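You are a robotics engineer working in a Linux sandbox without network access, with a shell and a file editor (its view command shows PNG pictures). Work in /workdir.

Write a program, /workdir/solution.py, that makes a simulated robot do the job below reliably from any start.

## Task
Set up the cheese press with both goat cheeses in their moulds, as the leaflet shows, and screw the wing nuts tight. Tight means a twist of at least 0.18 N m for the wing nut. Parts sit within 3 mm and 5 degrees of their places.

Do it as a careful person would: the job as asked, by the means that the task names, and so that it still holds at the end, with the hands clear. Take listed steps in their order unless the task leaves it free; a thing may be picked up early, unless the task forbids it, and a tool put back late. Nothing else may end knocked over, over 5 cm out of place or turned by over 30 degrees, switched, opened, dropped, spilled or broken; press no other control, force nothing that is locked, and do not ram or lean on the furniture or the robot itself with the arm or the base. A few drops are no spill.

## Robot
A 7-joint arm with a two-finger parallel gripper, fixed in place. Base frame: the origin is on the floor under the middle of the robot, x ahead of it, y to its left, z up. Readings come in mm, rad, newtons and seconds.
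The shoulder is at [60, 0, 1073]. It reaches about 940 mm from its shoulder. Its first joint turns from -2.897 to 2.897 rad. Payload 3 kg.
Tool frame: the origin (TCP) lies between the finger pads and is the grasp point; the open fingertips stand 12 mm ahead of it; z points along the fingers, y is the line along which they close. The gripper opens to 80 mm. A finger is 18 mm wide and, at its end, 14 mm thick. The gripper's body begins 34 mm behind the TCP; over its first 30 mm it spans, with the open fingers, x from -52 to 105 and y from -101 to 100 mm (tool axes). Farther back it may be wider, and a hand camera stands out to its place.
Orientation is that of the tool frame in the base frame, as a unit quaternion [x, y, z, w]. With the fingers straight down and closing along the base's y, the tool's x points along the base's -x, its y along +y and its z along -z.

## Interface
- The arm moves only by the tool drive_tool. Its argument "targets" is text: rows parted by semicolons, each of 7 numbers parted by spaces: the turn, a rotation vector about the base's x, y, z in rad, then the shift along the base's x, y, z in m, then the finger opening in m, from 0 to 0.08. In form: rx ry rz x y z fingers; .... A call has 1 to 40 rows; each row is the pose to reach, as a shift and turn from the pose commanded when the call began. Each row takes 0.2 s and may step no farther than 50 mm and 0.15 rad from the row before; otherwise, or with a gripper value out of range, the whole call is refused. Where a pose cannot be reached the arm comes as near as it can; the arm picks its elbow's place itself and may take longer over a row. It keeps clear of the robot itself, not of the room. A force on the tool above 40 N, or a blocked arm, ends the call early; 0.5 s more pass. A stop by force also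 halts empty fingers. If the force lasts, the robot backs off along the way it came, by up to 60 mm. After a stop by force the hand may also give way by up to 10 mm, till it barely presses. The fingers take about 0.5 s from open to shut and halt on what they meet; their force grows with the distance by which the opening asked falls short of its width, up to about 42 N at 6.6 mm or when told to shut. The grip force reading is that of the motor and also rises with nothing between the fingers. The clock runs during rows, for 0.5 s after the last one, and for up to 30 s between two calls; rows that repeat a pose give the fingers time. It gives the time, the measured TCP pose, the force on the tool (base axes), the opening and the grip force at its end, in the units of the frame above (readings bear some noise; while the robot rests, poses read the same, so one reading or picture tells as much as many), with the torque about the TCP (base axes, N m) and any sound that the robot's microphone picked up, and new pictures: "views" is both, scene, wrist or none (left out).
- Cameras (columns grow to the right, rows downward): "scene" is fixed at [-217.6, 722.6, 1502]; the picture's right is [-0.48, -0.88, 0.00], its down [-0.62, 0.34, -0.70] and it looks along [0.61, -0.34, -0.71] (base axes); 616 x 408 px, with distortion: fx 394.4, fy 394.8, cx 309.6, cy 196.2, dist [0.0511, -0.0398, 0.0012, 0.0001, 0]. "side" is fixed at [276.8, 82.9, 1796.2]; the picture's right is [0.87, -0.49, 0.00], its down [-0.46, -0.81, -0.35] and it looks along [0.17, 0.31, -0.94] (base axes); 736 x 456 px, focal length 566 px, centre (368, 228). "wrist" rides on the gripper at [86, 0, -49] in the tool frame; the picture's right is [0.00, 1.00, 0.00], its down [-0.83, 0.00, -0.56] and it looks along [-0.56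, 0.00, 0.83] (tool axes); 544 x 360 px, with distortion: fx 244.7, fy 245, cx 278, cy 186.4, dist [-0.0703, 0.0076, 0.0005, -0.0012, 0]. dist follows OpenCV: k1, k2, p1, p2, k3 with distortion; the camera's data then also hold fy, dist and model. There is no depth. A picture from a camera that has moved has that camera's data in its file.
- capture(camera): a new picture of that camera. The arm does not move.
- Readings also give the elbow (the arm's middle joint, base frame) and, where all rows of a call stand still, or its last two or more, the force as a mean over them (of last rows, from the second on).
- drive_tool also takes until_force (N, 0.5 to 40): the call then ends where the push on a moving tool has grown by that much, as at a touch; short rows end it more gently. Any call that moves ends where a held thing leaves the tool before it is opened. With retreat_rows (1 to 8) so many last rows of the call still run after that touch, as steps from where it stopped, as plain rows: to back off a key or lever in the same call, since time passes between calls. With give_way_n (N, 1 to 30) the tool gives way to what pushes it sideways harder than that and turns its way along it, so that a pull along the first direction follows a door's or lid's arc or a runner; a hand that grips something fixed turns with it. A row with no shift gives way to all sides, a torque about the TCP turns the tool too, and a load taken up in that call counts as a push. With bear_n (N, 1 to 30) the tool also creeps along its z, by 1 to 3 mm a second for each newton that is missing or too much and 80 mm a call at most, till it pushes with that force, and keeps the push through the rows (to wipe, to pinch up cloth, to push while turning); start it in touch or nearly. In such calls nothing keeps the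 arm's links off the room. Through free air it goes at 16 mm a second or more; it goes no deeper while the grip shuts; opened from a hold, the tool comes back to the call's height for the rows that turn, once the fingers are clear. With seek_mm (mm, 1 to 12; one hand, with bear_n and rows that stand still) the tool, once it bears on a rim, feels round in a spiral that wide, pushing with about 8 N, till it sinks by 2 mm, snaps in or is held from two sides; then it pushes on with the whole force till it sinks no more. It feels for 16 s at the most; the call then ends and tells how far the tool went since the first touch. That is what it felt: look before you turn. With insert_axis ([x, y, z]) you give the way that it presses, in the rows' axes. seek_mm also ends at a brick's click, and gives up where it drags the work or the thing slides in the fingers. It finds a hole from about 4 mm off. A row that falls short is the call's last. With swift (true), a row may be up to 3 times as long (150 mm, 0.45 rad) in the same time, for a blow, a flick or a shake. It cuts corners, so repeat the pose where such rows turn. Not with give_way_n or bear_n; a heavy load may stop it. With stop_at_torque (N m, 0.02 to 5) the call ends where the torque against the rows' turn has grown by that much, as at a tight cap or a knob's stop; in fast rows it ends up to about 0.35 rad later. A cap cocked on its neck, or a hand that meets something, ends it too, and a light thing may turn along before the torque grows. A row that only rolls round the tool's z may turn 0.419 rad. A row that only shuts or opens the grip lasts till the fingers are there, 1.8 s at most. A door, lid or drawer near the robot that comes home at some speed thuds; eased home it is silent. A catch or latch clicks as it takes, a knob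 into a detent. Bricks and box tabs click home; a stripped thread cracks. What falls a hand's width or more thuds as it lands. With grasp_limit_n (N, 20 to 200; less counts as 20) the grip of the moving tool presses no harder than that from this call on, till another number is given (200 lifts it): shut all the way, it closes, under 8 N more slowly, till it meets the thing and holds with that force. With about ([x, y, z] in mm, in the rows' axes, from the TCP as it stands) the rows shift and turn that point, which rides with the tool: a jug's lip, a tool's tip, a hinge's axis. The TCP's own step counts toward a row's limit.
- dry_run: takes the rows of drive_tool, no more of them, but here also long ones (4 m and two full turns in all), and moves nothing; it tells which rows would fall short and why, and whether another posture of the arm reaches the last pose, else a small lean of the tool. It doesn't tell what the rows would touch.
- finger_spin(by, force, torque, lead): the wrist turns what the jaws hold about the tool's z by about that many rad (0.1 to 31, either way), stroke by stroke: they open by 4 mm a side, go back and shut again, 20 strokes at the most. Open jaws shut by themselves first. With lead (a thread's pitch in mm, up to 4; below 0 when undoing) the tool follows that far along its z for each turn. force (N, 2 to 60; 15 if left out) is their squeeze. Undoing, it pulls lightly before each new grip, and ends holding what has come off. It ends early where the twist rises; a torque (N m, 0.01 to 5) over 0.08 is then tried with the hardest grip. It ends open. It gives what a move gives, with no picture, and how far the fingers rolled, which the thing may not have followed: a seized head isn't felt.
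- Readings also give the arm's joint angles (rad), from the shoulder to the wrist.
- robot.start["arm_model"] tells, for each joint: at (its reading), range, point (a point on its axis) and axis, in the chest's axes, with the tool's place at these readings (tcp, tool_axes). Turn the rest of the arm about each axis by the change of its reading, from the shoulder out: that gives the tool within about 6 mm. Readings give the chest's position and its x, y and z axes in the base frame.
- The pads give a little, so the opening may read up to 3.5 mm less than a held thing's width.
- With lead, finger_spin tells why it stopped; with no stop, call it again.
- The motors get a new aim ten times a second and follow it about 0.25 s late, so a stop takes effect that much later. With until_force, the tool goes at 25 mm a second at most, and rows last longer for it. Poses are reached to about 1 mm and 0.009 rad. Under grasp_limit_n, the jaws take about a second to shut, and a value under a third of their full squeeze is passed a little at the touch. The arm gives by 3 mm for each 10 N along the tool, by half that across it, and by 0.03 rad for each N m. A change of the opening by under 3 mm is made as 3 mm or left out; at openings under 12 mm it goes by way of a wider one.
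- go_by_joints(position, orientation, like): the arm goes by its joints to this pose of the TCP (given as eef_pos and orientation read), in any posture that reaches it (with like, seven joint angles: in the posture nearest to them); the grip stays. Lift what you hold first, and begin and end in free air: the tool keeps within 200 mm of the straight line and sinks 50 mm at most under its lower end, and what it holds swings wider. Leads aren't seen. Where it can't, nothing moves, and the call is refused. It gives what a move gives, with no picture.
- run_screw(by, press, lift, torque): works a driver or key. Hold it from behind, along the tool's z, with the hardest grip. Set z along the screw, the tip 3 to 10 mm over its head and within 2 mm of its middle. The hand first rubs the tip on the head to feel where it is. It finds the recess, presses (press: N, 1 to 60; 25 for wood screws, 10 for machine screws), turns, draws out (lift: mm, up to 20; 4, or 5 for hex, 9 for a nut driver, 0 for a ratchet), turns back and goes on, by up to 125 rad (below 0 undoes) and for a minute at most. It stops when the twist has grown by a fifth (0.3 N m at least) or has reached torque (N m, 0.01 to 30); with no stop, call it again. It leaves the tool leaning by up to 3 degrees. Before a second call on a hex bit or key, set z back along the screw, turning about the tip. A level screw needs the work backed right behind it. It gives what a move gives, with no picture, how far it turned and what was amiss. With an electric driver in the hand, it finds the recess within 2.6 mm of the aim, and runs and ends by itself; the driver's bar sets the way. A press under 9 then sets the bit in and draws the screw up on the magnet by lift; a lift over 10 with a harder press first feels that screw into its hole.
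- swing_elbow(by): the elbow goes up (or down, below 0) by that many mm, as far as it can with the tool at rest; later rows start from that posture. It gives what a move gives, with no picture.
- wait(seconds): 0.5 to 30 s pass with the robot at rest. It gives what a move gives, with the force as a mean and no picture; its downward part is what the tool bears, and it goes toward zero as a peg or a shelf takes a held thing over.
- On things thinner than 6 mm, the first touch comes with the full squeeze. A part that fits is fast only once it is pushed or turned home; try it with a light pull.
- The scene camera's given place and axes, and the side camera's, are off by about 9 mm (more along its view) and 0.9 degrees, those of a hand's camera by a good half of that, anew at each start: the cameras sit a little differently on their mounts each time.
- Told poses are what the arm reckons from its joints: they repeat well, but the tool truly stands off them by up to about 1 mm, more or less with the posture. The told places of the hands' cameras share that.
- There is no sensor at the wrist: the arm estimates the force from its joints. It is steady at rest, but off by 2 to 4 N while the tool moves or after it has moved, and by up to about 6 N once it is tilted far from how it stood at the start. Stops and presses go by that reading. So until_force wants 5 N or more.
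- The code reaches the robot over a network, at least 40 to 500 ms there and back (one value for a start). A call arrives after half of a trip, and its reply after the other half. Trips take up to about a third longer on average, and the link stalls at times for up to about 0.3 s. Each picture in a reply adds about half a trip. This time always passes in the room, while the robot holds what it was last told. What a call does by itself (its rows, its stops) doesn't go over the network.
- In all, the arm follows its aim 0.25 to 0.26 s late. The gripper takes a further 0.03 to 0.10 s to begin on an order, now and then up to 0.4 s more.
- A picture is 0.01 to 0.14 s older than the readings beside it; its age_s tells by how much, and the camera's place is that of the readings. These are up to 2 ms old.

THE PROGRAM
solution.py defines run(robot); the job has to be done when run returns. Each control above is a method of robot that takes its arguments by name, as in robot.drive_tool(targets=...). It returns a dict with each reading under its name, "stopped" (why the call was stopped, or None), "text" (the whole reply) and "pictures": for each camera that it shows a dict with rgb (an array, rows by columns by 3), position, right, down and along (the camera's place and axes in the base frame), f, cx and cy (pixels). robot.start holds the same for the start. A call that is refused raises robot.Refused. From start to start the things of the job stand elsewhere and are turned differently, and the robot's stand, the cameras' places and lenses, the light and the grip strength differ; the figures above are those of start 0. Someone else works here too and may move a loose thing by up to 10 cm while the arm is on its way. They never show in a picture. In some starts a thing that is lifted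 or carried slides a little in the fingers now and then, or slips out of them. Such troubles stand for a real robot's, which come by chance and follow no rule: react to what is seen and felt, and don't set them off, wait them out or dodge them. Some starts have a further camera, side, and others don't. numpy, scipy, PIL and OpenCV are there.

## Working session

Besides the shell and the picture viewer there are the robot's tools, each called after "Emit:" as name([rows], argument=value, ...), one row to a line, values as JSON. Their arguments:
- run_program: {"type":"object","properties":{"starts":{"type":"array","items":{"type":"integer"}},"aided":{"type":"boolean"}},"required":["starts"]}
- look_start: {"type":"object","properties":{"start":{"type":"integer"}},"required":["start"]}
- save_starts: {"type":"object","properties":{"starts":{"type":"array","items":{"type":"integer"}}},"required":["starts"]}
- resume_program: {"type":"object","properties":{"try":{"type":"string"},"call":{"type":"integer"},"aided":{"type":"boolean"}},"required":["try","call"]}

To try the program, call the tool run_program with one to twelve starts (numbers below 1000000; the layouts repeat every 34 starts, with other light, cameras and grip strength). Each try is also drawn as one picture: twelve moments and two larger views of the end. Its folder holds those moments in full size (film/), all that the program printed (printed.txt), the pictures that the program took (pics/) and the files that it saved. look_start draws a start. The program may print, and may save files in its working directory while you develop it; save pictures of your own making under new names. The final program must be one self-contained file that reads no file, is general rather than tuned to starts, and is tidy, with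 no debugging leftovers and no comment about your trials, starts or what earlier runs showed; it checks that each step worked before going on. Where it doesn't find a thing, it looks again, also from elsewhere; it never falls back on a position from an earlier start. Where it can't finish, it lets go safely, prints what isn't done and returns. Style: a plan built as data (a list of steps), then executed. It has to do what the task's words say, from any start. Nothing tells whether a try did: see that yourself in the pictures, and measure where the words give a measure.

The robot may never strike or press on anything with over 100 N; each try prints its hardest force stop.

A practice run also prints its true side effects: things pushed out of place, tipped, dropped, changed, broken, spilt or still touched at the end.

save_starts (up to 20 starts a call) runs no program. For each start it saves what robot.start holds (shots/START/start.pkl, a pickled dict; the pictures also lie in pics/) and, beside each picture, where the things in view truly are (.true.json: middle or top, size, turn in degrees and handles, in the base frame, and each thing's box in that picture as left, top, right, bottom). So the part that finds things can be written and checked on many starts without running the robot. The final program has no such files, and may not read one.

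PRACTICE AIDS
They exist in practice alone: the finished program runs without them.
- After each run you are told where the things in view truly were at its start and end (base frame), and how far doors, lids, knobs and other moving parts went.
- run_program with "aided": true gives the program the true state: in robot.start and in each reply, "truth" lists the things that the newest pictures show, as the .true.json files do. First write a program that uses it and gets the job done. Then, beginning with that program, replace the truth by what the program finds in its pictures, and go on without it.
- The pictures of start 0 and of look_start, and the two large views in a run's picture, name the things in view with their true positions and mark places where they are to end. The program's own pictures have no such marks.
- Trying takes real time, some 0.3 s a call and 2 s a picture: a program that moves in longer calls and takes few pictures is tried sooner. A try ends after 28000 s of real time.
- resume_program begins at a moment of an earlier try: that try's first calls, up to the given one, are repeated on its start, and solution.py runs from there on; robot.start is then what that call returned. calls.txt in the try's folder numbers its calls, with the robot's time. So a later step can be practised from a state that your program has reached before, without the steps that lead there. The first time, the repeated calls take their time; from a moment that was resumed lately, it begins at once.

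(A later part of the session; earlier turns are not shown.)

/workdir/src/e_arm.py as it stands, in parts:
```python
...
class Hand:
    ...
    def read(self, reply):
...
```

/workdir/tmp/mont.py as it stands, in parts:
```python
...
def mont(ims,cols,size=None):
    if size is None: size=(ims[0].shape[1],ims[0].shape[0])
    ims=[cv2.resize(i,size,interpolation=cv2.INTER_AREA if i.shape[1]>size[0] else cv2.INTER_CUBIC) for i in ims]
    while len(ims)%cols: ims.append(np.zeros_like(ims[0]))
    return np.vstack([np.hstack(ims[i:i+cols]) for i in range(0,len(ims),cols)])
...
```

```bash
cd /workdir && ls . src dev tmp runs && cat build.sh && wc -l src/* dev/*
```

```text
.:
build.sh
dev
pics
runs
shots
solution.py
src
start0
tmp

dev:
ba.py
collect.py
dims.py
dims2.py
gt.py
handfit.py
lib.py
ortho.py

runs:
003_start0
004_start24
005_start4
005_start6
006_start11
006_start13
006_start18
006_start19
006_start20
006_start26
006_start29
006_start31
006_start33
006_start7
006_start8
006_start9

src:
a_geom.py
b_view.py
c_shapes.py
e_arm.py
f_room.py

tmp:
gt.pkl
leaf.png
m1.png
m2.png
mont.py
mount24.pkl
tr.py
xlib.py
#!/bin/bash
cd /workdir; cat src/[a-y]_*.py ${1:-src/z_run.py} > solution.py
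  144 src/a_geom.py
  195 src/b_view.py
   41 src/c_shapes.py
  125 src/e_arm.py
  106 src/f_room.py
   39 dev/ba.py
   27 dev/collect.py
   73 dev/dims.py
   32 dev/dims2.py
   37 dev/gt.py
   24 dev/handfit.py
   15 dev/lib.py
   17 dev/ortho.py
  875 total
```

```bash
cd /workdir && cat src/a_geom.py src/b_view.py
```

```text
import numpy as np
import cv2
from scipy.spatial import ConvexHull, cKDTree
from scipy.spatial.transform import Rotation

X, Y, Z = np.eye(3)


# ---------------------------------------------------------------- poses

def unit(v):
    return v / np.maximum(np.linalg.norm(v, axis=-1, keepdims=True), 1e-9)


def turn(axis, degrees):
    return Rotation.from_rotvec(unit(np.asarray(axis, float)) * np.radians(degrees)).as_matrix()


def angle(a, b):
    return np.degrees(np.arccos(np.clip(unit(a) @ unit(b), -1, 1)))


def heading(v):
    return np.degrees(np.arctan2(v[1], v[0]))


def shortest_turn(a, b):
    return turn(np.cross(a, b), angle(a, b))


class Pose:
    """A rigid placement: axes R (as columns) and origin p in mm."""

    def __init__(self, R=np.eye(3), p=(0, 0, 0)):
        self.R, self.p = np.array(R, float), np.array(p, float)

    def __matmul__(self, other):
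        return Pose(self.R @ other.R, self(other.p))

    def __call__(self, points):
        return np.asarray(points, float) @ self.R.T + self.p

    def inv(self):
        return Pose(self.R.T, -self.R.T @ self.p)

    def shifted(self, by):
        return Pose(self.R, self.p + by)

    def nudged(self, step):
        """Turned about its origin by step[:3] and shifted by step[3:], in the outer axes."""
        return Pose(Rotation.from_rotvec(step[:3]).as_matrix() @ self.R, self.p + step[3:])

    def step_to(self, other):
        return np.r_[Rotation.from_matrix(other.R @ self.R.T).as_rotvec(), other.p - self.p]

    def tilt(self):
        return angle(self.R[:, 2], Z)


# ---------------------------------------------------------------- solids

class Convex:
    """The convex hull of some points, as face planes and edges."""

    def __init__(self, points):
        self.corners = np.asarray(points, float)
        hull = ConvexHull(self.corners)
        self.planes = np.unique(hull.equations.round(5), axis=0)
        self.triangles, self.normals = self.corners[hull.simplices], hull.equations[:, :3]
        self.edges = [(*self.corners[np.delete(hull.simplices[i], k)], self.normals[i], self.normals[j])
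                      for i, near in enumerate(hull.neighbors) for k, j in enumerate(near)
                      if i < j and self.normals[i] @ self.normals[j] < 0.9999]

    def span(self, points, eye, grow):
        """Where the rays from the points (0) to the eye (1) enter and leave the hull."""
        start = points @ self.planes[:, :3].T + (self.planes[:, 3] - grow)
        rate = self.planes[:, :3] @ eye + (self.planes[:, 3] - grow) - start
        at = -start / np.where(np.abs(rate) < 1e-9, 1e-9, rate)
        return np.where(rate < 0, at, 0).max(1).clip(0), np.where(rate >= 0, at, 1).min(1).clip(None, 1)

    def distance(self, points):
        return (points @ self.planes[:, :3].T + self.planes[:, 3]).max(1)


def lathe(profile, at=(0, 0), sides=36):
    a = np.arange(sides) * 2 * np.pi / sides
    even = 2 / (1 + np.cos(np.pi / sides))
    return Convex([(at[0] + r * even * c, at[1] + r * even * s, z)
                   for r, z in profile for c, s in zip(np.cos(a), np.sin(a))])


def cylinder(radius, z0, z1, at=(0, 0), sides=36):
    return lathe([(radius, z0), (radius, z1)], at, sides)


def box(xs, ys, zs):
    return Convex([(x, y, z) for x in xs for y in ys for z in zs])


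def slab(length, width, z0, z1, corner=0.0):
    arc = np.radians([0, 30, 60, 90])
    return Convex([(sx * (length / 2 - corner + corner * np.cos(a)), sy * (width / 2 - corner + corner * np.sin(a)), z)
                   for sx in (-1, 1) for sy in (-1, 1) for a in arc for z in (z0, z1)])


class Shape:
    """A union of solids, each a convex body followed by the hollows cut from it."""

    def __init__(self, solids, spacing):
        self.solids = solids
        rows = []
        for solid in solids:
            for piece in solid:
                for a, b, n1, n2 in piece.edges:
                    count = max(1, round(np.linalg.norm(b - a) / spacing))
                    rows += [np.r_[a + (b - a) * (i + 0.5) / count, (b - a) / count, n1, n2, piece is not solid[0]]
                             for i in range(count)]
        rows = np.array(rows)
        self.points, self.tangents, self.n1, self.n2 = np.split(rows[:, :12], 4, axis=1)
        self.inner = rows[:, 12] > 0
        self.sharp = (self.n1 * self.n2).sum(1) < 0.5
        self.corners = np.vstack([solid[0].corners for solid in solids])
        self.centre = (self.corners.min(0) + self.corners.max(0)) / 2
        self.radius = np.linalg.norm(self.corners - self.centre, axis=1).max()

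    def hides(self, points, eye, slack=0.25):
        hidden = np.zeros(len(points), bool)
        for body, *hollows in self.solids:
            enter, leave = body.span(points, eye, -slack)
            hit = leave > enter
            for hollow in hollows:
                h_enter, h_leave = hollow.span(points, eye, slack)
                hit &= (h_enter > enter) | (h_leave < leave)
            hidden |= hit
        return hidden

    def contour(self, eye):
        """The indices of the edge points that show from the eye, and which of them lie on an outline."""
        sight = eye - self.points
        front1, front2 = (sight * self.n1).sum(1) > 0, (sight * self.n2).sum(1) > 0
        outline = (front1 != front2) & ~self.inner
        index = np.flatnonzero(outline | (self.sharp & (front1 | self.inner)))
        index = index[~self.hides(self.points[index], eye)]
        return index, outline[index]


# ---------------------------------------------------------------- pictures

NOMINAL_MOUNT = Pose(np.c_[Y, unit(np.array([-0.8269, 0, -0.5623])), unit(np.array([-0.5623, 0, 0.8269]))],
                     (86.0, 0.0, -48.8))
FINGER = Shape([[box((-9, 9), (0, 14), (-8, 12))], [Convex(
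    [(x, y, z) for x in (-10.5, 10.5) for y, z in ((4, -8), (16, -8), (26, -30), (26, -42), (0, -42), (0, -30))])]], 5)


class Thing:
    """A shape at a pose; quality tells how well the pictures last bore it out."""

    def __init__(self, kind, pose):
        self.kind, self.shape, self.pose = kind, SHAPES[kind], pose
        self.quality = 0.0

    def centre(self):
        return self.pose(self.shape.centre)


class Mount:
    """How the hand camera truly sits, relative to where the robot tells it to be."""

    def __init__(self):
        self.error = Pose()


class View:
    """One picture with its camera."""

    def __init__(self, picture, mount=None, opening=None):
        axes = Rotation.from_matrix(np.c_[picture["right"], picture["down"], picture["along"]]).as_matrix()
        self.told, self.mount, self.opening = Pose(axes, picture["position"]), mount or Mount(), opening
        self.focal = np.array([picture["f"], picture.get("fy", picture["f"])])
        self.middle = np.array([picture["cx"], picture["cy"]])
        self.dist = np.array(picture.get("dist", np.zeros(5)), float)
        self.rgb = np.asarray(picture["rgb"], np.float32)
        self.size = np.array(self.rgb.shape[1::-1])
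        mix = np.array([[0.3, 0.5, 0.2], [1.0, -1.0, 0.0], [0.4, 0.4, -0.8]], np.float32)
        image = cv2.GaussianBlur(self.rgb @ mix.T, (0, 0), 0.6)
        image /= cv2.GaussianBlur(image[..., 0], (0, 0), 6)[..., None] * 0.7 + 35
        self.slopes = [cv2.Scharr(image, cv2.CV_32F, *d, scale=1 / 32) for d in ((1, 0), (0, 1))]

    def pose(self):
        return self.told @ self.mount.error

    def tool(self):
        return self.told @ NOMINAL_MOUNT.inv()

    def project(self, points):
        """Pixels of points in the base frame; those outside the lens's field go far off the picture."""
        q = self.pose().inv()(points)
        a, b = np.moveaxis(q[..., :2] / np.maximum(q[..., 2:], 1e-3), -1, 0)
        k1, k2, p1, p2, k3 = self.dist
        r = a * a + b * b
        near = np.minimum(r, 3.0)
        gain = 1 + near * (k1 + near * (k2 + near * k3))
        uv = np.stack([a * gain + 2 * p1 * a * b + p2 * (r + 2 * a * a),
                       b * gain + 2 * p2 * a * b + p1 * (r + 2 * b * b)], -1) * self.focal + self.middle
        return np.where(r[..., None] < 3.0, uv, -1e4)

    def rays(self, pixels):
        camera = np.array([[self.focal[0], 0, self.middle[0]], [0, self.focal[1], self.middle[1]], [0, 0, 1]])
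        flat = cv2.undistortPoints(np.reshape(pixels, (-1, 1, 2)).astype(float), camera, self.dist)[:, 0]
        return unit(np.c_[flat, np.ones(len(flat))]) @ self.pose().R.T

    def on_level(self, pixels, z):
        rays, eye = self.rays(pixels), self.pose().p
        return eye + rays * ((z - eye[2]) / np.minimum(rays[:, 2:], -1e-3))

    def inside(self, uv, margin=3):
        return ((uv >= margin) & (uv <= self.size - 1 - margin)).all(-1)

    def fingers(self):
        if self.opening is None:
            return []
        return [(FINGER, self.tool() @ Pose(turn(Z, a), turn(Z, a) @ Y * self.opening / 2)) for a in (0, 180)]

    def unobstructed(self, points, others=()):
        """Which points lie in the picture, behind neither the fingers nor the other things."""
        eye = self.pose().p
        free = self.inside(self.project(points))
        for shape, pose in self.fingers() + [(o.shape, o.pose) for o in others]:
            local, local_eye = pose.inv()(points), pose.inv()(eye)
            sight = local_eye - local
            along = (((shape.centre - local) * sight).sum(1) / (sight * sight).sum(1)).clip(0, 1)
            near = free & (np.linalg.norm(local + sight * along[:, None] - shape.centre, axis=1) < shape.radius + 2)
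            if near.any():
                free[near] = ~shape.hides(local[near], local_eye, -1.5 if shape is FINGER else 0.3)
        return free

    def edge_strength(self, uv, normals):
        """How steeply the picture changes along the normals, less its change across them."""
        gx, gy = (sample(slope, uv) for slope in self.slopes)
        nx, ny = normals[..., :1], normals[..., 1:]
        across, along = ((gx * nx + gy * ny) ** 2).sum(-1), ((gx * ny - gy * nx) ** 2).sum(-1)
        return np.sqrt(np.maximum(across - along, 0))


def sample(image, uv):
    uv = np.asarray(uv, np.float32)
    flat = np.zeros((-(-(uv.size // 2) // 1024) * 1024 or 1024, 2), np.float32)
    flat[:uv.size // 2] = uv.reshape(-1, 2)
    values = cv2.remap(image, flat.reshape(-1, 1024, 2), None, cv2.INTER_LINEAR, borderMode=cv2.BORDER_REPLICATE)
    return values.reshape((-1,) + image.shape[2:])[:uv.size // 2].reshape(uv.shape[:-1] + image.shape[2:])


# ---------------------------------------------------------------- fitting shapes to edges

class Contour:
    """The edges of a thing that show in a view."""

    def __init__(self, thing, view, others):
        index, outline = thing.shape.contour(thing.pose.inv()(view.pose().p))
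        keep = view.unobstructed(thing.pose(thing.shape.points[index]), [o for o in others if o is not thing])
        self.thing, self.view, self.index, self.outline = thing, view, index[keep], outline[keep]
        self.update()

    def update(self):
        shape, pose = self.thing.shape, self.thing.pose
        self.points = pose(shape.points[self.index])
        self.uv = self.view.project(self.points)
        tangents = self.view.project(self.points + shape.tangents[self.index] @ pose.R.T) - self.uv
        self.weights = np.linalg.norm(tangents, axis=1).clip(0, 8) * np.where(self.outline, 1.0, 0.5)
        self.normals = unit(tangents[:, ::-1] * (1, -1))

    def match(self, reach):
        """For each point, the offset to the likeliest edge within reach (pixels), and that edge's clarity."""
        pitch = 0.5 if reach < 5 else 1.0
        offsets = np.arange(-np.ceil(reach / pitch) - 1, np.ceil(reach / pitch) + 1.5) * pitch
        normals = self.normals[:, None]
        strength = self.view.edge_strength(self.uv[:, None] + offsets[:, None] * normals, normals)
        left, mid, right = strength[:, :-2], strength[:, 1:-1], strength[:, 2:]
        clarity = mid ** 2 / (mid ** 2 + 0.035 ** 2) * ((mid >= left) & (mid > right))
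        best = (clarity * mid ** 0.3 * np.exp(-(offsets[1:-1] / reach) ** 2)).argmax(1)[:, None]
        left, mid, right, clarity = (np.take_along_axis(a, best, 1)[:, 0] for a in (left, mid, right, clarity))
        between = (right - left) / np.maximum(2 * (2 * mid - left - right), 1e-9)
        return offsets[1:-1][best[:, 0]] + between.clip(-0.5, 0.5) * pitch, clarity

    def rates(self):
        """Pixels along the normals per step of the thing's pose, and per step of the camera's mount."""
        camera = self.view.pose()
        q = camera.inv()(self.points)
        push = np.c_[self.normals, -(self.normals * q[:, :2]).sum(1) / q[:, 2]] * self.view.focal[0] / q[:, 2:]
        world = push @ camera.R.T
        return (np.c_[np.cross(self.points - self.thing.pose.p, world), world],
                -np.c_[np.cross(q, push), push] @ np.kron(np.eye(2), self.view.mount.error.R.T))


def fit(things, views, others=(), reaches=(6, 4, 3, 2, 1.5, 1.5), stiffness=None, mount=None):
    """Move the things (and the mount, if given) till their edges lie on those in the views.

    stiffness holds each of a pose's six freedoms to where it began."""
    size = 6 * len(things) + 6
    begun = [thing.pose for thing in things]
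    stiffness = np.zeros(6) if stiffness is None else np.asarray(stiffness, float)
    for reach in reaches:
        rows, misses, weights = [np.zeros((0, size))], [[]], [[]]
        for i, thing in enumerate(things):
            for view in views:
                contour = Contour(thing, view, others)
                if len(contour.index):
                    miss, clarity = contour.match(reach)
                    row = np.zeros((len(miss), size))
                    row[:, 6 * i:6 * i + 6], by_mount = contour.rates()
                    if mount:
                        row[:, -6:] = by_mount
                    rows.append(row)
                    misses.append(miss)
                    weights.append(clarity * contour.weights)
        rows, misses, weights = np.vstack(rows), np.concatenate(misses), np.concatenate(weights)
        hold = np.r_[np.tile(stiffness, len(things)), np.zeros(6)]
        pull = hold * np.concatenate([t.pose.step_to(b) for t, b in zip(things, begun)] + [np.zeros(6)])
        damping = np.tile([2000.0] * 3 + [2.0] * 3, len(things) + 1)
        step = np.zeros(size)
        for _ in range(4):
            w = weights / (1 + ((misses - rows @ step) / (0.3 * reach)) ** 2)
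            step = np.linalg.solve(rows.T @ (rows * w[:, None]) + np.diag(hold + damping), rows.T @ (w * misses) + pull)
        for i, thing in enumerate(things):
            thing.pose = thing.pose.nudged(step[6 * i:6 * i + 6])
        if mount:
            mount.error = mount.error.nudged(step[-6:])


def support(thing, views, others=()):
    """The share of the thing's visible edges that the views show, and the length of these edges in pixels."""
    found = total = 0.0
    for view in views:
        contour = Contour(thing, view, others)
        if len(contour.index):
            miss, clarity = contour.match(1.5)
            found += (contour.weights * np.sqrt(clarity) * np.exp(-(miss / 1.3) ** 2)).sum()
            total += contour.weights.sum()
    return found / max(total, 1.0), total
```

```bash
cd /workdir && cat src/c_shapes.py src/e_arm.py src/f_room.py
```

```text
# ---------------------------------------------------------------- the kit, in mm

TABLE_Z = 740.0
BOARD_H, BASE_H, ROD_X, ROD_TOP = 8.0, 14.0, 102.0, 123.5
FLOOR_H, SEAT_X = 2.0, 40.0
MOULD_H, CHEESE_H, FOLLOWER_H, BAR_H = 55.0, 34.0, 40.0, 14.0
SIDES = (-1, 1)
WING = [(9, 2.5), (17.2, 5.3), (23, 15), (22, 23.2), (15.2, 24), (9, 14.5)]


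def base_shape():
    plate = Convex(np.vstack([box((-120, 120), (-55, 55), (2, BASE_H - 2)).corners,
                              box((-118, 118), (-53, 53), (0, BASE_H)).corners]))
    rods = [lathe([(3.9, BASE_H), (3.9, ROD_TOP - 2), (2.6, ROD_TOP - 0.5)], (s * ROD_X, 0), 12) for s in SIDES]
    pegs = [lathe([(4, BASE_H), (4, BASE_H + 3.5), (1, BASE_H + 7.5)], (a * x, b * y), 8)
            for a in SIDES for b in SIDES for x, y in ((88, 22), (55, 44))]
    return Shape([[piece] for piece in [plate] + rods + pegs], 4)


SHAPES = {
    "base": base_shape(),
    "pan": Shape([[slab(166, 78, 0, 18, 4), slab(162, 74, FLOOR_H, 18, 2)]]
                 + [[cylinder(32, FLOOR_H, 6, (s * SEAT_X, 0)), cylinder(29.3, FLOOR_H, 6, (s * SEAT_X, 0))]
                    for s in SIDES], 4),
    "mould": Shape([[lathe([(26.5, 0), (28.1, 2), (28.1, MOULD_H)]), cylinder(25, 0, MOULD_H)]], 4),
    "cheese": Shape([[lathe([(20, 0), (22.1, 0.9), (23, 3), (23, CHEESE_H - 3), (22.1, CHEESE_H - 0.9),
                             (20, CHEESE_H)])]], 4),
    "follower": Shape([[lathe([(22.8, 0), (24.1, 1.8), (24.1, 9.3)])],
                       [lathe([(11, 9.3), (11, FOLLOWER_H - 1.5), (9.5, FOLLOWER_H)], sides=24)]], 3),
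    "bar": Shape([[box((-118, 118), (-15, 15), (0, BAR_H))]
                  + [cylinder(4.75, 0, BAR_H, (s * ROD_X, 0), 16) for s in SIDES]], 4),
    "nut": Shape([[cylinder(9.4, 0, 13.2, sides=20), cylinder(4.4, 0, 13.2, sides=12)]]
                 + [[Convex([(s * x, y, z) for x, z in WING for y in (-1.9, 1.9)])] for s in SIDES], 2),
    "mould board": Shape([[box((-130, 130), (-125, 125), (0, BOARD_H))]]
                         + [[box((s * 60 - 5, s * 60 + 5), (74, 118), (BOARD_H, 16))] for s in SIDES], 6),
    "curd board": Shape([[box((-95, 95), (-115, 115), (0, BOARD_H))]], 6),
    "leaflet": Shape([[Convex([(x, y, z) for x in (-210, 210)
                               for y, z in ((0, 1.5), (3, 0), (134, 266), (137, 264.5))])]], 12),
}


# ---------------------------------------------------------------- the arm

DOWN = np.diag([-1.0, 1.0, -1.0])
OPEN = 80.0


class Setback(Exception):
    """A step did not go as it should; the text says what was seen or felt."""


class Kinematics:
    """Works out joint angles for many tool poses at once."""

    def __init__(self, start):
        model = start["arm_model"]
        chest = Pose(np.transpose(start["chest axes"]), start["chest position"])
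        self.at, self.range = np.array(model["at"]), np.array(model["range"])
        self.points, self.axes = chest(model["point"]), unit(np.array(model["axis"])) @ chest.R.T
        self.tool = Pose(Rotation.from_quat(start["orientation"]).as_matrix(), start["eef_pos"])
        self.shoulder = self.points[0]

    def chain(self, q):
        R, p = np.tile(np.eye(3), (len(q), 1, 1)), np.zeros((len(q), 3))
        axes, points = [], []
        for axis, point, change in zip(self.axes, self.points, (q - self.at).T):
            axes.append(R @ axis)
            points.append(R @ point + p)
            R = R @ Rotation.from_rotvec(change[:, None] * axis).as_matrix()
            p = points[-1] - R @ point
        return R @ self.tool.R, R @ self.tool.p + p, np.stack(axes, 1), np.stack(points, 1)

    def azimuth(self, p):
        return heading((p - self.shoulder).T)

    def upright_at(self, p, yaw=0.0):
        """Fingers straight down at p, with the camera toward the robot when yaw is 0."""
        return Pose(turn(Z, self.azimuth(np.asarray(p)) + yaw) @ DOWN, p)

    def solve(self, poses):
        """Joint angles with the elbow up, and how far they stay from their stops (below 0: out of reach)."""
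        goal_R, goal_p = np.array([pose.R for pose in poses]), np.array([pose.p for pose in poses])
        q = np.tile([0.0, 0.5, 0.0, 1.8, 0.0, 0.85, 0.0], (len(poses), 1))
        q[:, 0] = np.radians(self.azimuth(goal_p))
        low, high = self.range.T.copy()
        low[3], middle = 0.5, self.range[6].mean()
        for i in range(24):
            R, p, axes, points = self.chain(q)
            miss = np.c_[(goal_p - p) / 400, Rotation.from_matrix(goal_R @ R.transpose(0, 2, 1)).as_rotvec()]
            if i == 0:
                spin = goal_R.transpose(0, 2, 1) @ R
                q[:, 6] -= np.arctan2(spin[:, 1, 0] - spin[:, 0, 1], spin[:, 0, 0] + spin[:, 1, 1])
                continue
            rates = np.concatenate([np.cross(axes, p[:, None] - points) / 400, axes], 2)
            rates[:, 2] = 0
            step = rates @ np.linalg.solve(rates.transpose(0, 2, 1) @ rates + 0.05 * 0.7 ** i * np.eye(6), miss[..., None])
            q[:, :6] = (q[:, :6] + step[:, :6, 0].clip(-0.4, 0.4)).clip(low[:6], high[:6])
            q[:, 6] = (q[:, 6] + step[:, 6, 0] - middle + np.pi) % (2 * np.pi) + middle - np.pi
        error = np.linalg.norm(miss, axis=1)
        return q, np.where(error < 0.002, np.minimum(q - low, high - q).min(1), -error - 0.1)


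class Hand:
    """Drives the tool and keeps its latest readings."""

    def __init__(self, robot):
        self.robot, self.arm, self.mount = robot, Kinematics(robot.start), Mount()
        self.opening, self.bias = OPEN, Pose()
        self.read(robot.start)

    def read(self, reply):
        self.reply, self.view = reply, None
        told = Pose(Rotation.from_quat(reply["orientation"]).as_matrix(), reply["eef_pos"])
        self.pose = Pose(self.bias.R @ told.R, told.p + self.bias.p)
        self.width, self.force = reply["grip_width"], np.array(reply["wrist_force"])
        self.joints = np.array(reply["joint angles"])
        if "wrist" in (reply.get("pictures") or {}):
            self.see(reply["pictures"]["wrist"])

    def see(self, picture):
        """The camera's told place is finer than the tool's, so it also corrects the latter."""
        self.view = View(picture, self.mount, self.width)
        seen = self.view.tool()
        self.bias = self.bias.nudged(0.5 * self.pose.step_to(seen))
        self.pose = seen
        return self.view

    def look(self):
        return self.view or self.see(self.robot.capture(camera="wrist")["pictures"]["wrist"])

    def drive(self, poses, openings=None, **options):
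        """Run through the poses, one a row, and tell why the robot stopped early, if it did."""
        openings = [self.opening] * len(poses) if openings is None else openings
        for first in range(0, len(poses), 40):
            rows = [np.r_[self.pose.step_to(pose) * (1, 1, 1, 1e-3, 1e-3, 1e-3), opening / 1000]
                    for pose, opening in zip(poses[first:first + 40], openings[first:])]
            extra = {k: v for k, v in options.items() if k != "views" or first + 40 >= len(poses)}
            self.read(self.robot.drive_tool(targets=";".join(" ".join(f"{v:.6f}" for v in row) for row in rows), **extra))
            self.opening = openings[first + len(rows) - 1]
            if self.reply["stopped"]:
                break
        return self.reply["stopped"]

    def line(self, goal, pace=30.0, settle=1, **options):
        return self.drive(between(self.pose, goal, pace) + [goal] * settle, **options)

    def grip(self, opening, rows=2, **options):
        return self.drive([self.pose] * rows, [float(np.clip(opening, 0, OPEN))] * rows, **options)


def between(a, b, pace=30.0, twist=None, ease=False):
    """Poses along the straight way from a to b; twist is the roll about the tool's z, in degrees."""
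    swing = shortest_turn(a.R[:, 2], b.R[:, 2])
    rest = (swing @ a.R).T @ b.R
    roll = heading(rest[:, 0])
    if twist is not None:
        roll += 360 * round((twist - roll) / 360)
    swing = Rotation.from_matrix(swing).as_rotvec()
    count = max(np.linalg.norm(b.p - a.p) / pace, np.hypot(np.linalg.norm(swing), np.radians(roll)) / 0.13, 1)
    speeds = np.ones(int(np.ceil(count)))
    if ease and count > 2:
        speeds = np.r_[0.4, speeds, 0.4]
    return [Pose(Rotation.from_rotvec(swing * t).as_matrix() @ a.R @ turn(Z, roll * t), a.p + (b.p - a.p) * t)
            for t in np.cumsum(speeds) / speeds.sum()]


# ---------------------------------------------------------------- keeping clear

def shell(front, back, spacing):
    """Points on the skin of a block between two rectangles, each given as (x0, x1, y0, y1, z)."""
    front, back = np.array(front, float), np.array(back, float)
    depths = np.linspace(0, 1, int(abs(back[4] - front[4]) / spacing) + 2)
    points = []
    for t in depths:
        x0, x1, y0, y1, z = front + (back - front) * t
        points += [(x, y, z) for x in np.linspace(x0, x1, int((x1 - x0) / spacing) + 2)
                   for y in np.linspace(y0, y1, int((y1 - y0) / spacing) + 2)
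                   if t in (0, 1) or x in (x0, x1) or y in (y0, y1)]
    return np.array(points)


FINGER_SKIN = np.vstack([shell((-9, 9, 0, 14, 12), (-9, 9, 0, 15, -6), 5),
                         shell((-10, 10, 4, 16, -8), (-10.5, 10.5, 2, 26, -34), 8)])
BODY_SKIN = np.vstack([shell((-20, 20, -101, 101, -34), (-31, 31, -102, 102, -100), 11),
                       shell((-52, -20, -17, 17, -40), (-52, -20, -17, 17, -85), 11),
                       shell((-34, 34, -102, 102, -105), (-45, 45, -95, 95, -150), 25),
                       shell((-45, 45, -45, 45, -105), (-55, 55, -55, 55, -260), 30),
                       NOMINAL_MOUNT(shell((-14, 14, -14, 14, 1), (-14, 14, -14, 14, -27), 10)),
                       np.linspace((86, 0, -58), (30, 0, -88), 8)])
BALL = unit(np.array([(x, y, z) for x in (-1, 0, 1) for y in (-1, 0, 1) for z in (-1, 0) if x or y or z], float))


def placed(points, poses):
    return points @ np.array([pose.R.T for pose in poses]) + np.array([pose.p for pose in poses])[:, None]


class Relief:
    """The height of everything on the table. What is clear of it may also rise or sink there straight."""
    CELL = 1.5
    MARGINS = np.array([0, 1.5, 3, 4.5, 6, 9, 12, 18])

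    def __init__(self, things, table_z):
        corners = np.vstack([[(600, 0, 0)]] + [t.pose(t.shape.corners) for t in things])[:, :2]
        self.origin = corners.min(0) - 30
        top = np.full(((corners.max(0) + 30 - self.origin) / self.CELL).astype(int), table_z, np.float32)
        for thing in things:
            for body, *_ in thing.shape.solids:
                cells = ((thing.pose(body.corners)[:, :2] - self.origin) / self.CELL).astype(int)
                window = tuple(slice(a, b + 2) for a, b in zip(cells.min(0), cells.max(0)))
                xy = np.moveaxis(np.mgrid[window], 0, -1) * self.CELL + self.origin
                normals = body.planes[:, :3] @ thing.pose.R.T
                rest = xy @ normals[:, :2].T + (body.planes[:, 3] - normals @ thing.pose.p - 0.3)
                level = -rest / np.where(np.abs(normals[:, 2]) < 1e-6, 1e-6, normals[:, 2])
                roof = normals[:, 2] > -1e-6
                high, low = level[..., roof].min(-1), level[..., ~roof].max(-1)
                top[window] = np.maximum(top[window], np.where(high >= low, high - 0.3, 0))
        discs = [cv2.getStructuringElement(cv2.MORPH_ELLIPSE, (2 * round(m / self.CELL) + 1,) * 2) for m in self.MARGINS]
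        self.tops = np.stack([cv2.dilate(top, disc) for disc in discs], -1)

    def heights(self, points):
        cells = np.rint((points[..., :2] - self.origin) / self.CELL).astype(int).clip(0, np.array(self.tops.shape[:2]) - 1)
        return self.tops[cells[..., 0], cells[..., 1]]

    def room(self, points, above=np.inf):
        """For each set of points, the widest margin that it keeps (-1 if none); upward, no more than above."""
        gaps = (points[..., 2:] - self.heights(points)).min(-2)
        return np.r_[-1, self.MARGINS][(gaps >= np.minimum(self.MARGINS, above).clip(0.7)).sum(-1)]

    def finger_room(self, poses, opening, above=1.2):
        skin = FINGER_SKIN + Y * opening / 2
        return self.room(placed(np.vstack([skin, skin * (1, -1, 1)]), poses), above)

    def arm_room(self, arm, poses):
        """Joint angles for the poses, their distance from the stops, and the margin kept by hand and forearm."""
        joints, slack = arm.solve(poses)
        points = arm.chain(joints)[3]
        links = [points[:, 4:5] + (points[:, 3:4] - points[:, 4:5]) * t + BALL * 85 for t in (0, 0.3, 0.6)]
        return joints, slack, self.room(np.concatenate([placed(BODY_SKIN, poses)] + links, 1))


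def route(hand, goal, relief, load=None, pace=35.0):
    """Poses that take the tool up, across and down to the goal, clear of everything; load: points it carries."""
    here = hand.pose
    change = np.degrees(hand.arm.solve([goal])[0][0] - hand.joints)
    twist = change[6] - change[0] - change[2]
    middle = (here.p + goal.p) / 2
    inward = unit((hand.arm.shoulder - middle) * (1, 1, 0))
    lowest = max(here.p[2], goal.p[2])
    for rise, detour in sorted(((r, d) for r in (0, 25, 50, 80, 120, 170, 230, 300) for d in (0, 80, 160, -100)),
                               key=lambda way: way[0] + abs(way[1])):
        top, over = (pose.shifted(Z * (lowest + rise - pose.p[2])) for pose in (here, goal))
        across = between(top, over, pace, twist, ease=True)
        bows = np.sin(np.linspace(0, np.pi, len(across) + 1)[1:]) * min(abs(detour), 8 * len(across)) * np.sign(detour)
        across = [pose.shifted(inward * bow) for pose, bow in zip(across, bows)]
        fine = [step for a, b in zip([top] + across, across) for step in between(a, b, 15)]
        joints, slack, room = relief.arm_room(hand.arm, fine)
        rooms = [room, relief.finger_room(fine, hand.opening, np.inf)]
        if load is not None:
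            rooms.append(relief.room(placed(load, fine)))
        if slack.min() > 0.02 and np.min(rooms) >= 12 and np.abs(np.diff(joints, axis=0)).max(initial=0) < 1:
            up = between(here, top, pace, ease=True) if top.p[2] - here.p[2] > 1 else []
            down = between(over, goal, pace, ease=True) if over.p[2] - goal.p[2] > 1 else []
            return up + across + down
    return None


def viewpoint(arm, target, distance, yaw, lean):
    """The tool pose that aims the camera at the target; lean tips the fingers away from the robot."""
    R = turn(Z, arm.azimuth(target)) @ turn(Y, -lean) @ turn(Z, yaw) @ DOWN
    return Pose(R, target - R @ NOMINAL_MOUNT(Z * distance))
```

```bash
cd /workdir && cat dev/lib.py dev/collect.py dev/gt.py tmp/mont.py tmp/tr.py
```

```text
import sys,pickle,glob,time; sys.path[:0]=['/workdir/dev','/workdir/tmp']
exec(compile(''.join(open(f).read() for f in sorted(glob.glob('/workdir/src/[a-y]_*.py'))),'all','exec'))
from mont import mont
np.set_printoptions(precision=3,suppress=True,linewidth=200)
def draw(things,view,s=4,crop=None,others=(),r=1):
    im=cv2.resize(view.rgb[...,::-1].astype(np.uint8),None,fx=s,fy=s,interpolation=cv2.INTER_CUBIC); al=[]
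    for t in things:
        c=Contour(t,view,others); al.append(c.uv)
        for u,o in zip((c.uv+.5)*s-.5,c.outline): cv2.circle(im,(int(round(u[0])),int(round(u[1]))),r,(0,0,255) if o else (255,0,255),-1)
    if crop:
        al=np.vstack(al)
        if len(al)==0: return im[:100,:100]*0
        c=(al.min(0)+al.max(0))/2*s; h=int((al.max(0)-al.min(0)).max()*s/2+crop*s)
        im=cv2.getRectSubPix(im,(2*h,2*h),tuple(map(float,c)))
    return im


def run(robot):
    import pickle
    hand = Hand(robot); data=[]; truth={}
    relief=Relief([],TABLE_Z+265)
    def shot(goal,name):
        way=route(hand,goal,relief,pace=42)
        if way is None: print('no way',name); return
        st=hand.drive(way+[goal],views='wrist')
        if st: print(name,st)
        data.append((name,hand.reply['pictures']['wrist'],hand.reply['truth']))
    hand.line(hand.pose.shifted(Z*(1100-hand.pose.p[2])))
    shot(hand.arm.upright_at(hand.arm.shoulder*(1,1,0)+turn(Z,15)@X*430+Z*1130),'first')
    b=[t for t in hand.reply['truth']+robot.start['truth'] if t['name']=='cheese press base'][0]
    B=Pose(turn(Z,b['yaw']),(*b['centre'][:2],TABLE_Z))
    zones=[B((u,v,0)) for u,v in((-290,40),(0,30),(270,50))]
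    for yaw,lean,order in((0,0,1),(90,12,-1),(180,25,1)):
        for z in zones[::order]:
            for d in range(300,600,10):
                g=viewpoint(hand.arm,z,d,yaw,lean)
                if g.p[2]>1050: break
            shot(g,f'survey{yaw}')
    relief=Relief([Thing('base',B),Thing('leaflet',B@Pose(p=(0,180,0)))],TABLE_Z+70)
    for yaw,lean in((180,20),(90,0),(0,-10),(-90,0)):
        shot(viewpoint(hand.arm,B((0,0,50)),220,yaw,lean),'close')
    pickle.dump(data,open('data.pkl','wb'))
exec(open('/workdir/dev/lib.py').read())
NAMES={'cheese press base':'base','whey pan':'pan','cheese mould':'mould','fresh goat cheese':'cheese','wooden follower':'follower','pressure bar':'bar','wing nut':'nut','mould board':'mould board','curd board':'curd board','cheese press leaflet':'leaflet'}
def truths(D):
    T={}
    for n,p,tr in D:
        for t in tr: T[(t['name'],tuple(t['centre']))]=t
    out=[]
    for t in T.values():
        if not any(o['name']==t['name'] and np.linalg.norm(np.subtract(o['centre'],t['centre']))<5 for o in out): out.append(t)
    return out
def from_truth(t,R=None):
    k=NAMES[t['name']]; R=turn(Z,t['yaw']) if R is None else R
    c=SHAPES[k].centre if k!='leaflet' else np.array([0,96.5,132.5])
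    return Thing(k,Pose(R,t['centre']-R@c))
if __name__=='__main__':
  out={}
  for f in sorted(glob.glob('/workdir/runs/00[56]_start*/data.pkl')):
    D=pickle.load(open(f,'rb')); M=Mount(); V=[View(p,M,80) for n,p,t in D]; TR=truths(D); t0=time.time()
    things=[from_truth(t) for t in TR]; base=[t for t in things if t.kind=='base'][0]
    fit([base],V,reaches=(12,10,8,6,4,3,2,2,1.5),mount=M); a=Pose().step_to(M.error); t1=time.time()-t0
    for th,t in zip(things,TR):
        if th.kind=='base': continue
        Rs=[turn(Z,t['yaw'])]
        if th.kind=='nut' and t['tilt']: Rs=[turn(Z,y)@turn(X,t['tilt']) for y in range(0,360,30)]
        elif t['tilt']>6: Rs=[turn(turn(Z,y)@X,t['tilt'])@Rs[0] for y in range(t['yaw'].__int__(),int(t['yaw'])+360,90)]
        vs=[v for v in V if v.inside(v.project(np.array(t['centre'])),10)]; best=None
        for R in Rs:
            c=from_truth(t,R); oth=[o for o in things if o is not th]; fit([c],vs,oth,reaches=(5,4,3,2,1.5)); c.quality=support(c,vs,oth)[0]
            if not best or c.quality>best.quality: best=c
        th.pose,th.quality=best.pose,best.quality
    fit(things,V,things,reaches=(2,2,1.5),mount=M); b=Pose().step_to(M.error)
    print(f[14:-9],'%.1fs'%t1,a[3:].round(1),(b-a)[3:].round(1),((b-a)[:3]*1000).round(1))
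    out[f]=(b,[(th.kind,th.pose.R,th.pose.p,th.quality,t) for th,t in zip(things,TR)])
  pickle.dump(out,open('/workdir/tmp/gt.pkl','wb'))
  for k in SHAPES:
    e=np.array([np.r_[Pose(R,p)(SHAPES[k].centre if k!='leaflet' else [0,96.5,132.5])-t['centre'],Pose(R,p).tilt()-t['tilt'],q] for b,L in out.values() for kk,R,p,q,t in L if kk==k])
    print(k,len(e),'mean',e.mean(0),'sd',e.std(0),'max',abs(e).max(0)[:4],'qmin %.2f'%e[:,4].min())
import sys,cv2,numpy as np
def mont(ims,cols,size=None):
    if size is None: size=(ims[0].shape[1],ims[0].shape[0])
    ims=[cv2.resize(i,size,interpolation=cv2.INTER_AREA if i.shape[1]>size[0] else cv2.INTER_CUBIC) for i in ims]
    while len(ims)%cols: ims.append(np.zeros_like(ims[0]))
    return np.vstack([np.hstack(ims[i:i+cols]) for i in range(0,len(ims),cols)])
if __name__=='__main__':
    out,cols=sys.argv[1],int(sys.argv[2])
    cv2.imwrite(out,mont([cv2.imread(f) for f in sys.argv[3:]],cols))
import json,glob,numpy as np
def truth(s):
    th={}
    for f in glob.glob(f'/workdir/shots/{s}/pics/*.true.json'):
        for t in json.load(open(f))['things']:
            th[(t['name'],tuple(t['centre']))]=t
    return list(th.values())
```

```bash
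cd /workdir && cat > tmp/v1.py <<'E'
exec(open('/workdir/dev/lib.py').read())
import sys
fs=sorted(glob.glob('/workdir/runs/00[56]_start*/data.pkl'))
D=pickle.load(open(fs[int(sys.argv[1])],'rb'))
cv2.imwrite('/workdir/tmp/m1.png',mont([p['rgb'][...,::-1].copy() for n,p,t in D[:12]],3))
E
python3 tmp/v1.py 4
```

```text
(no output)
```

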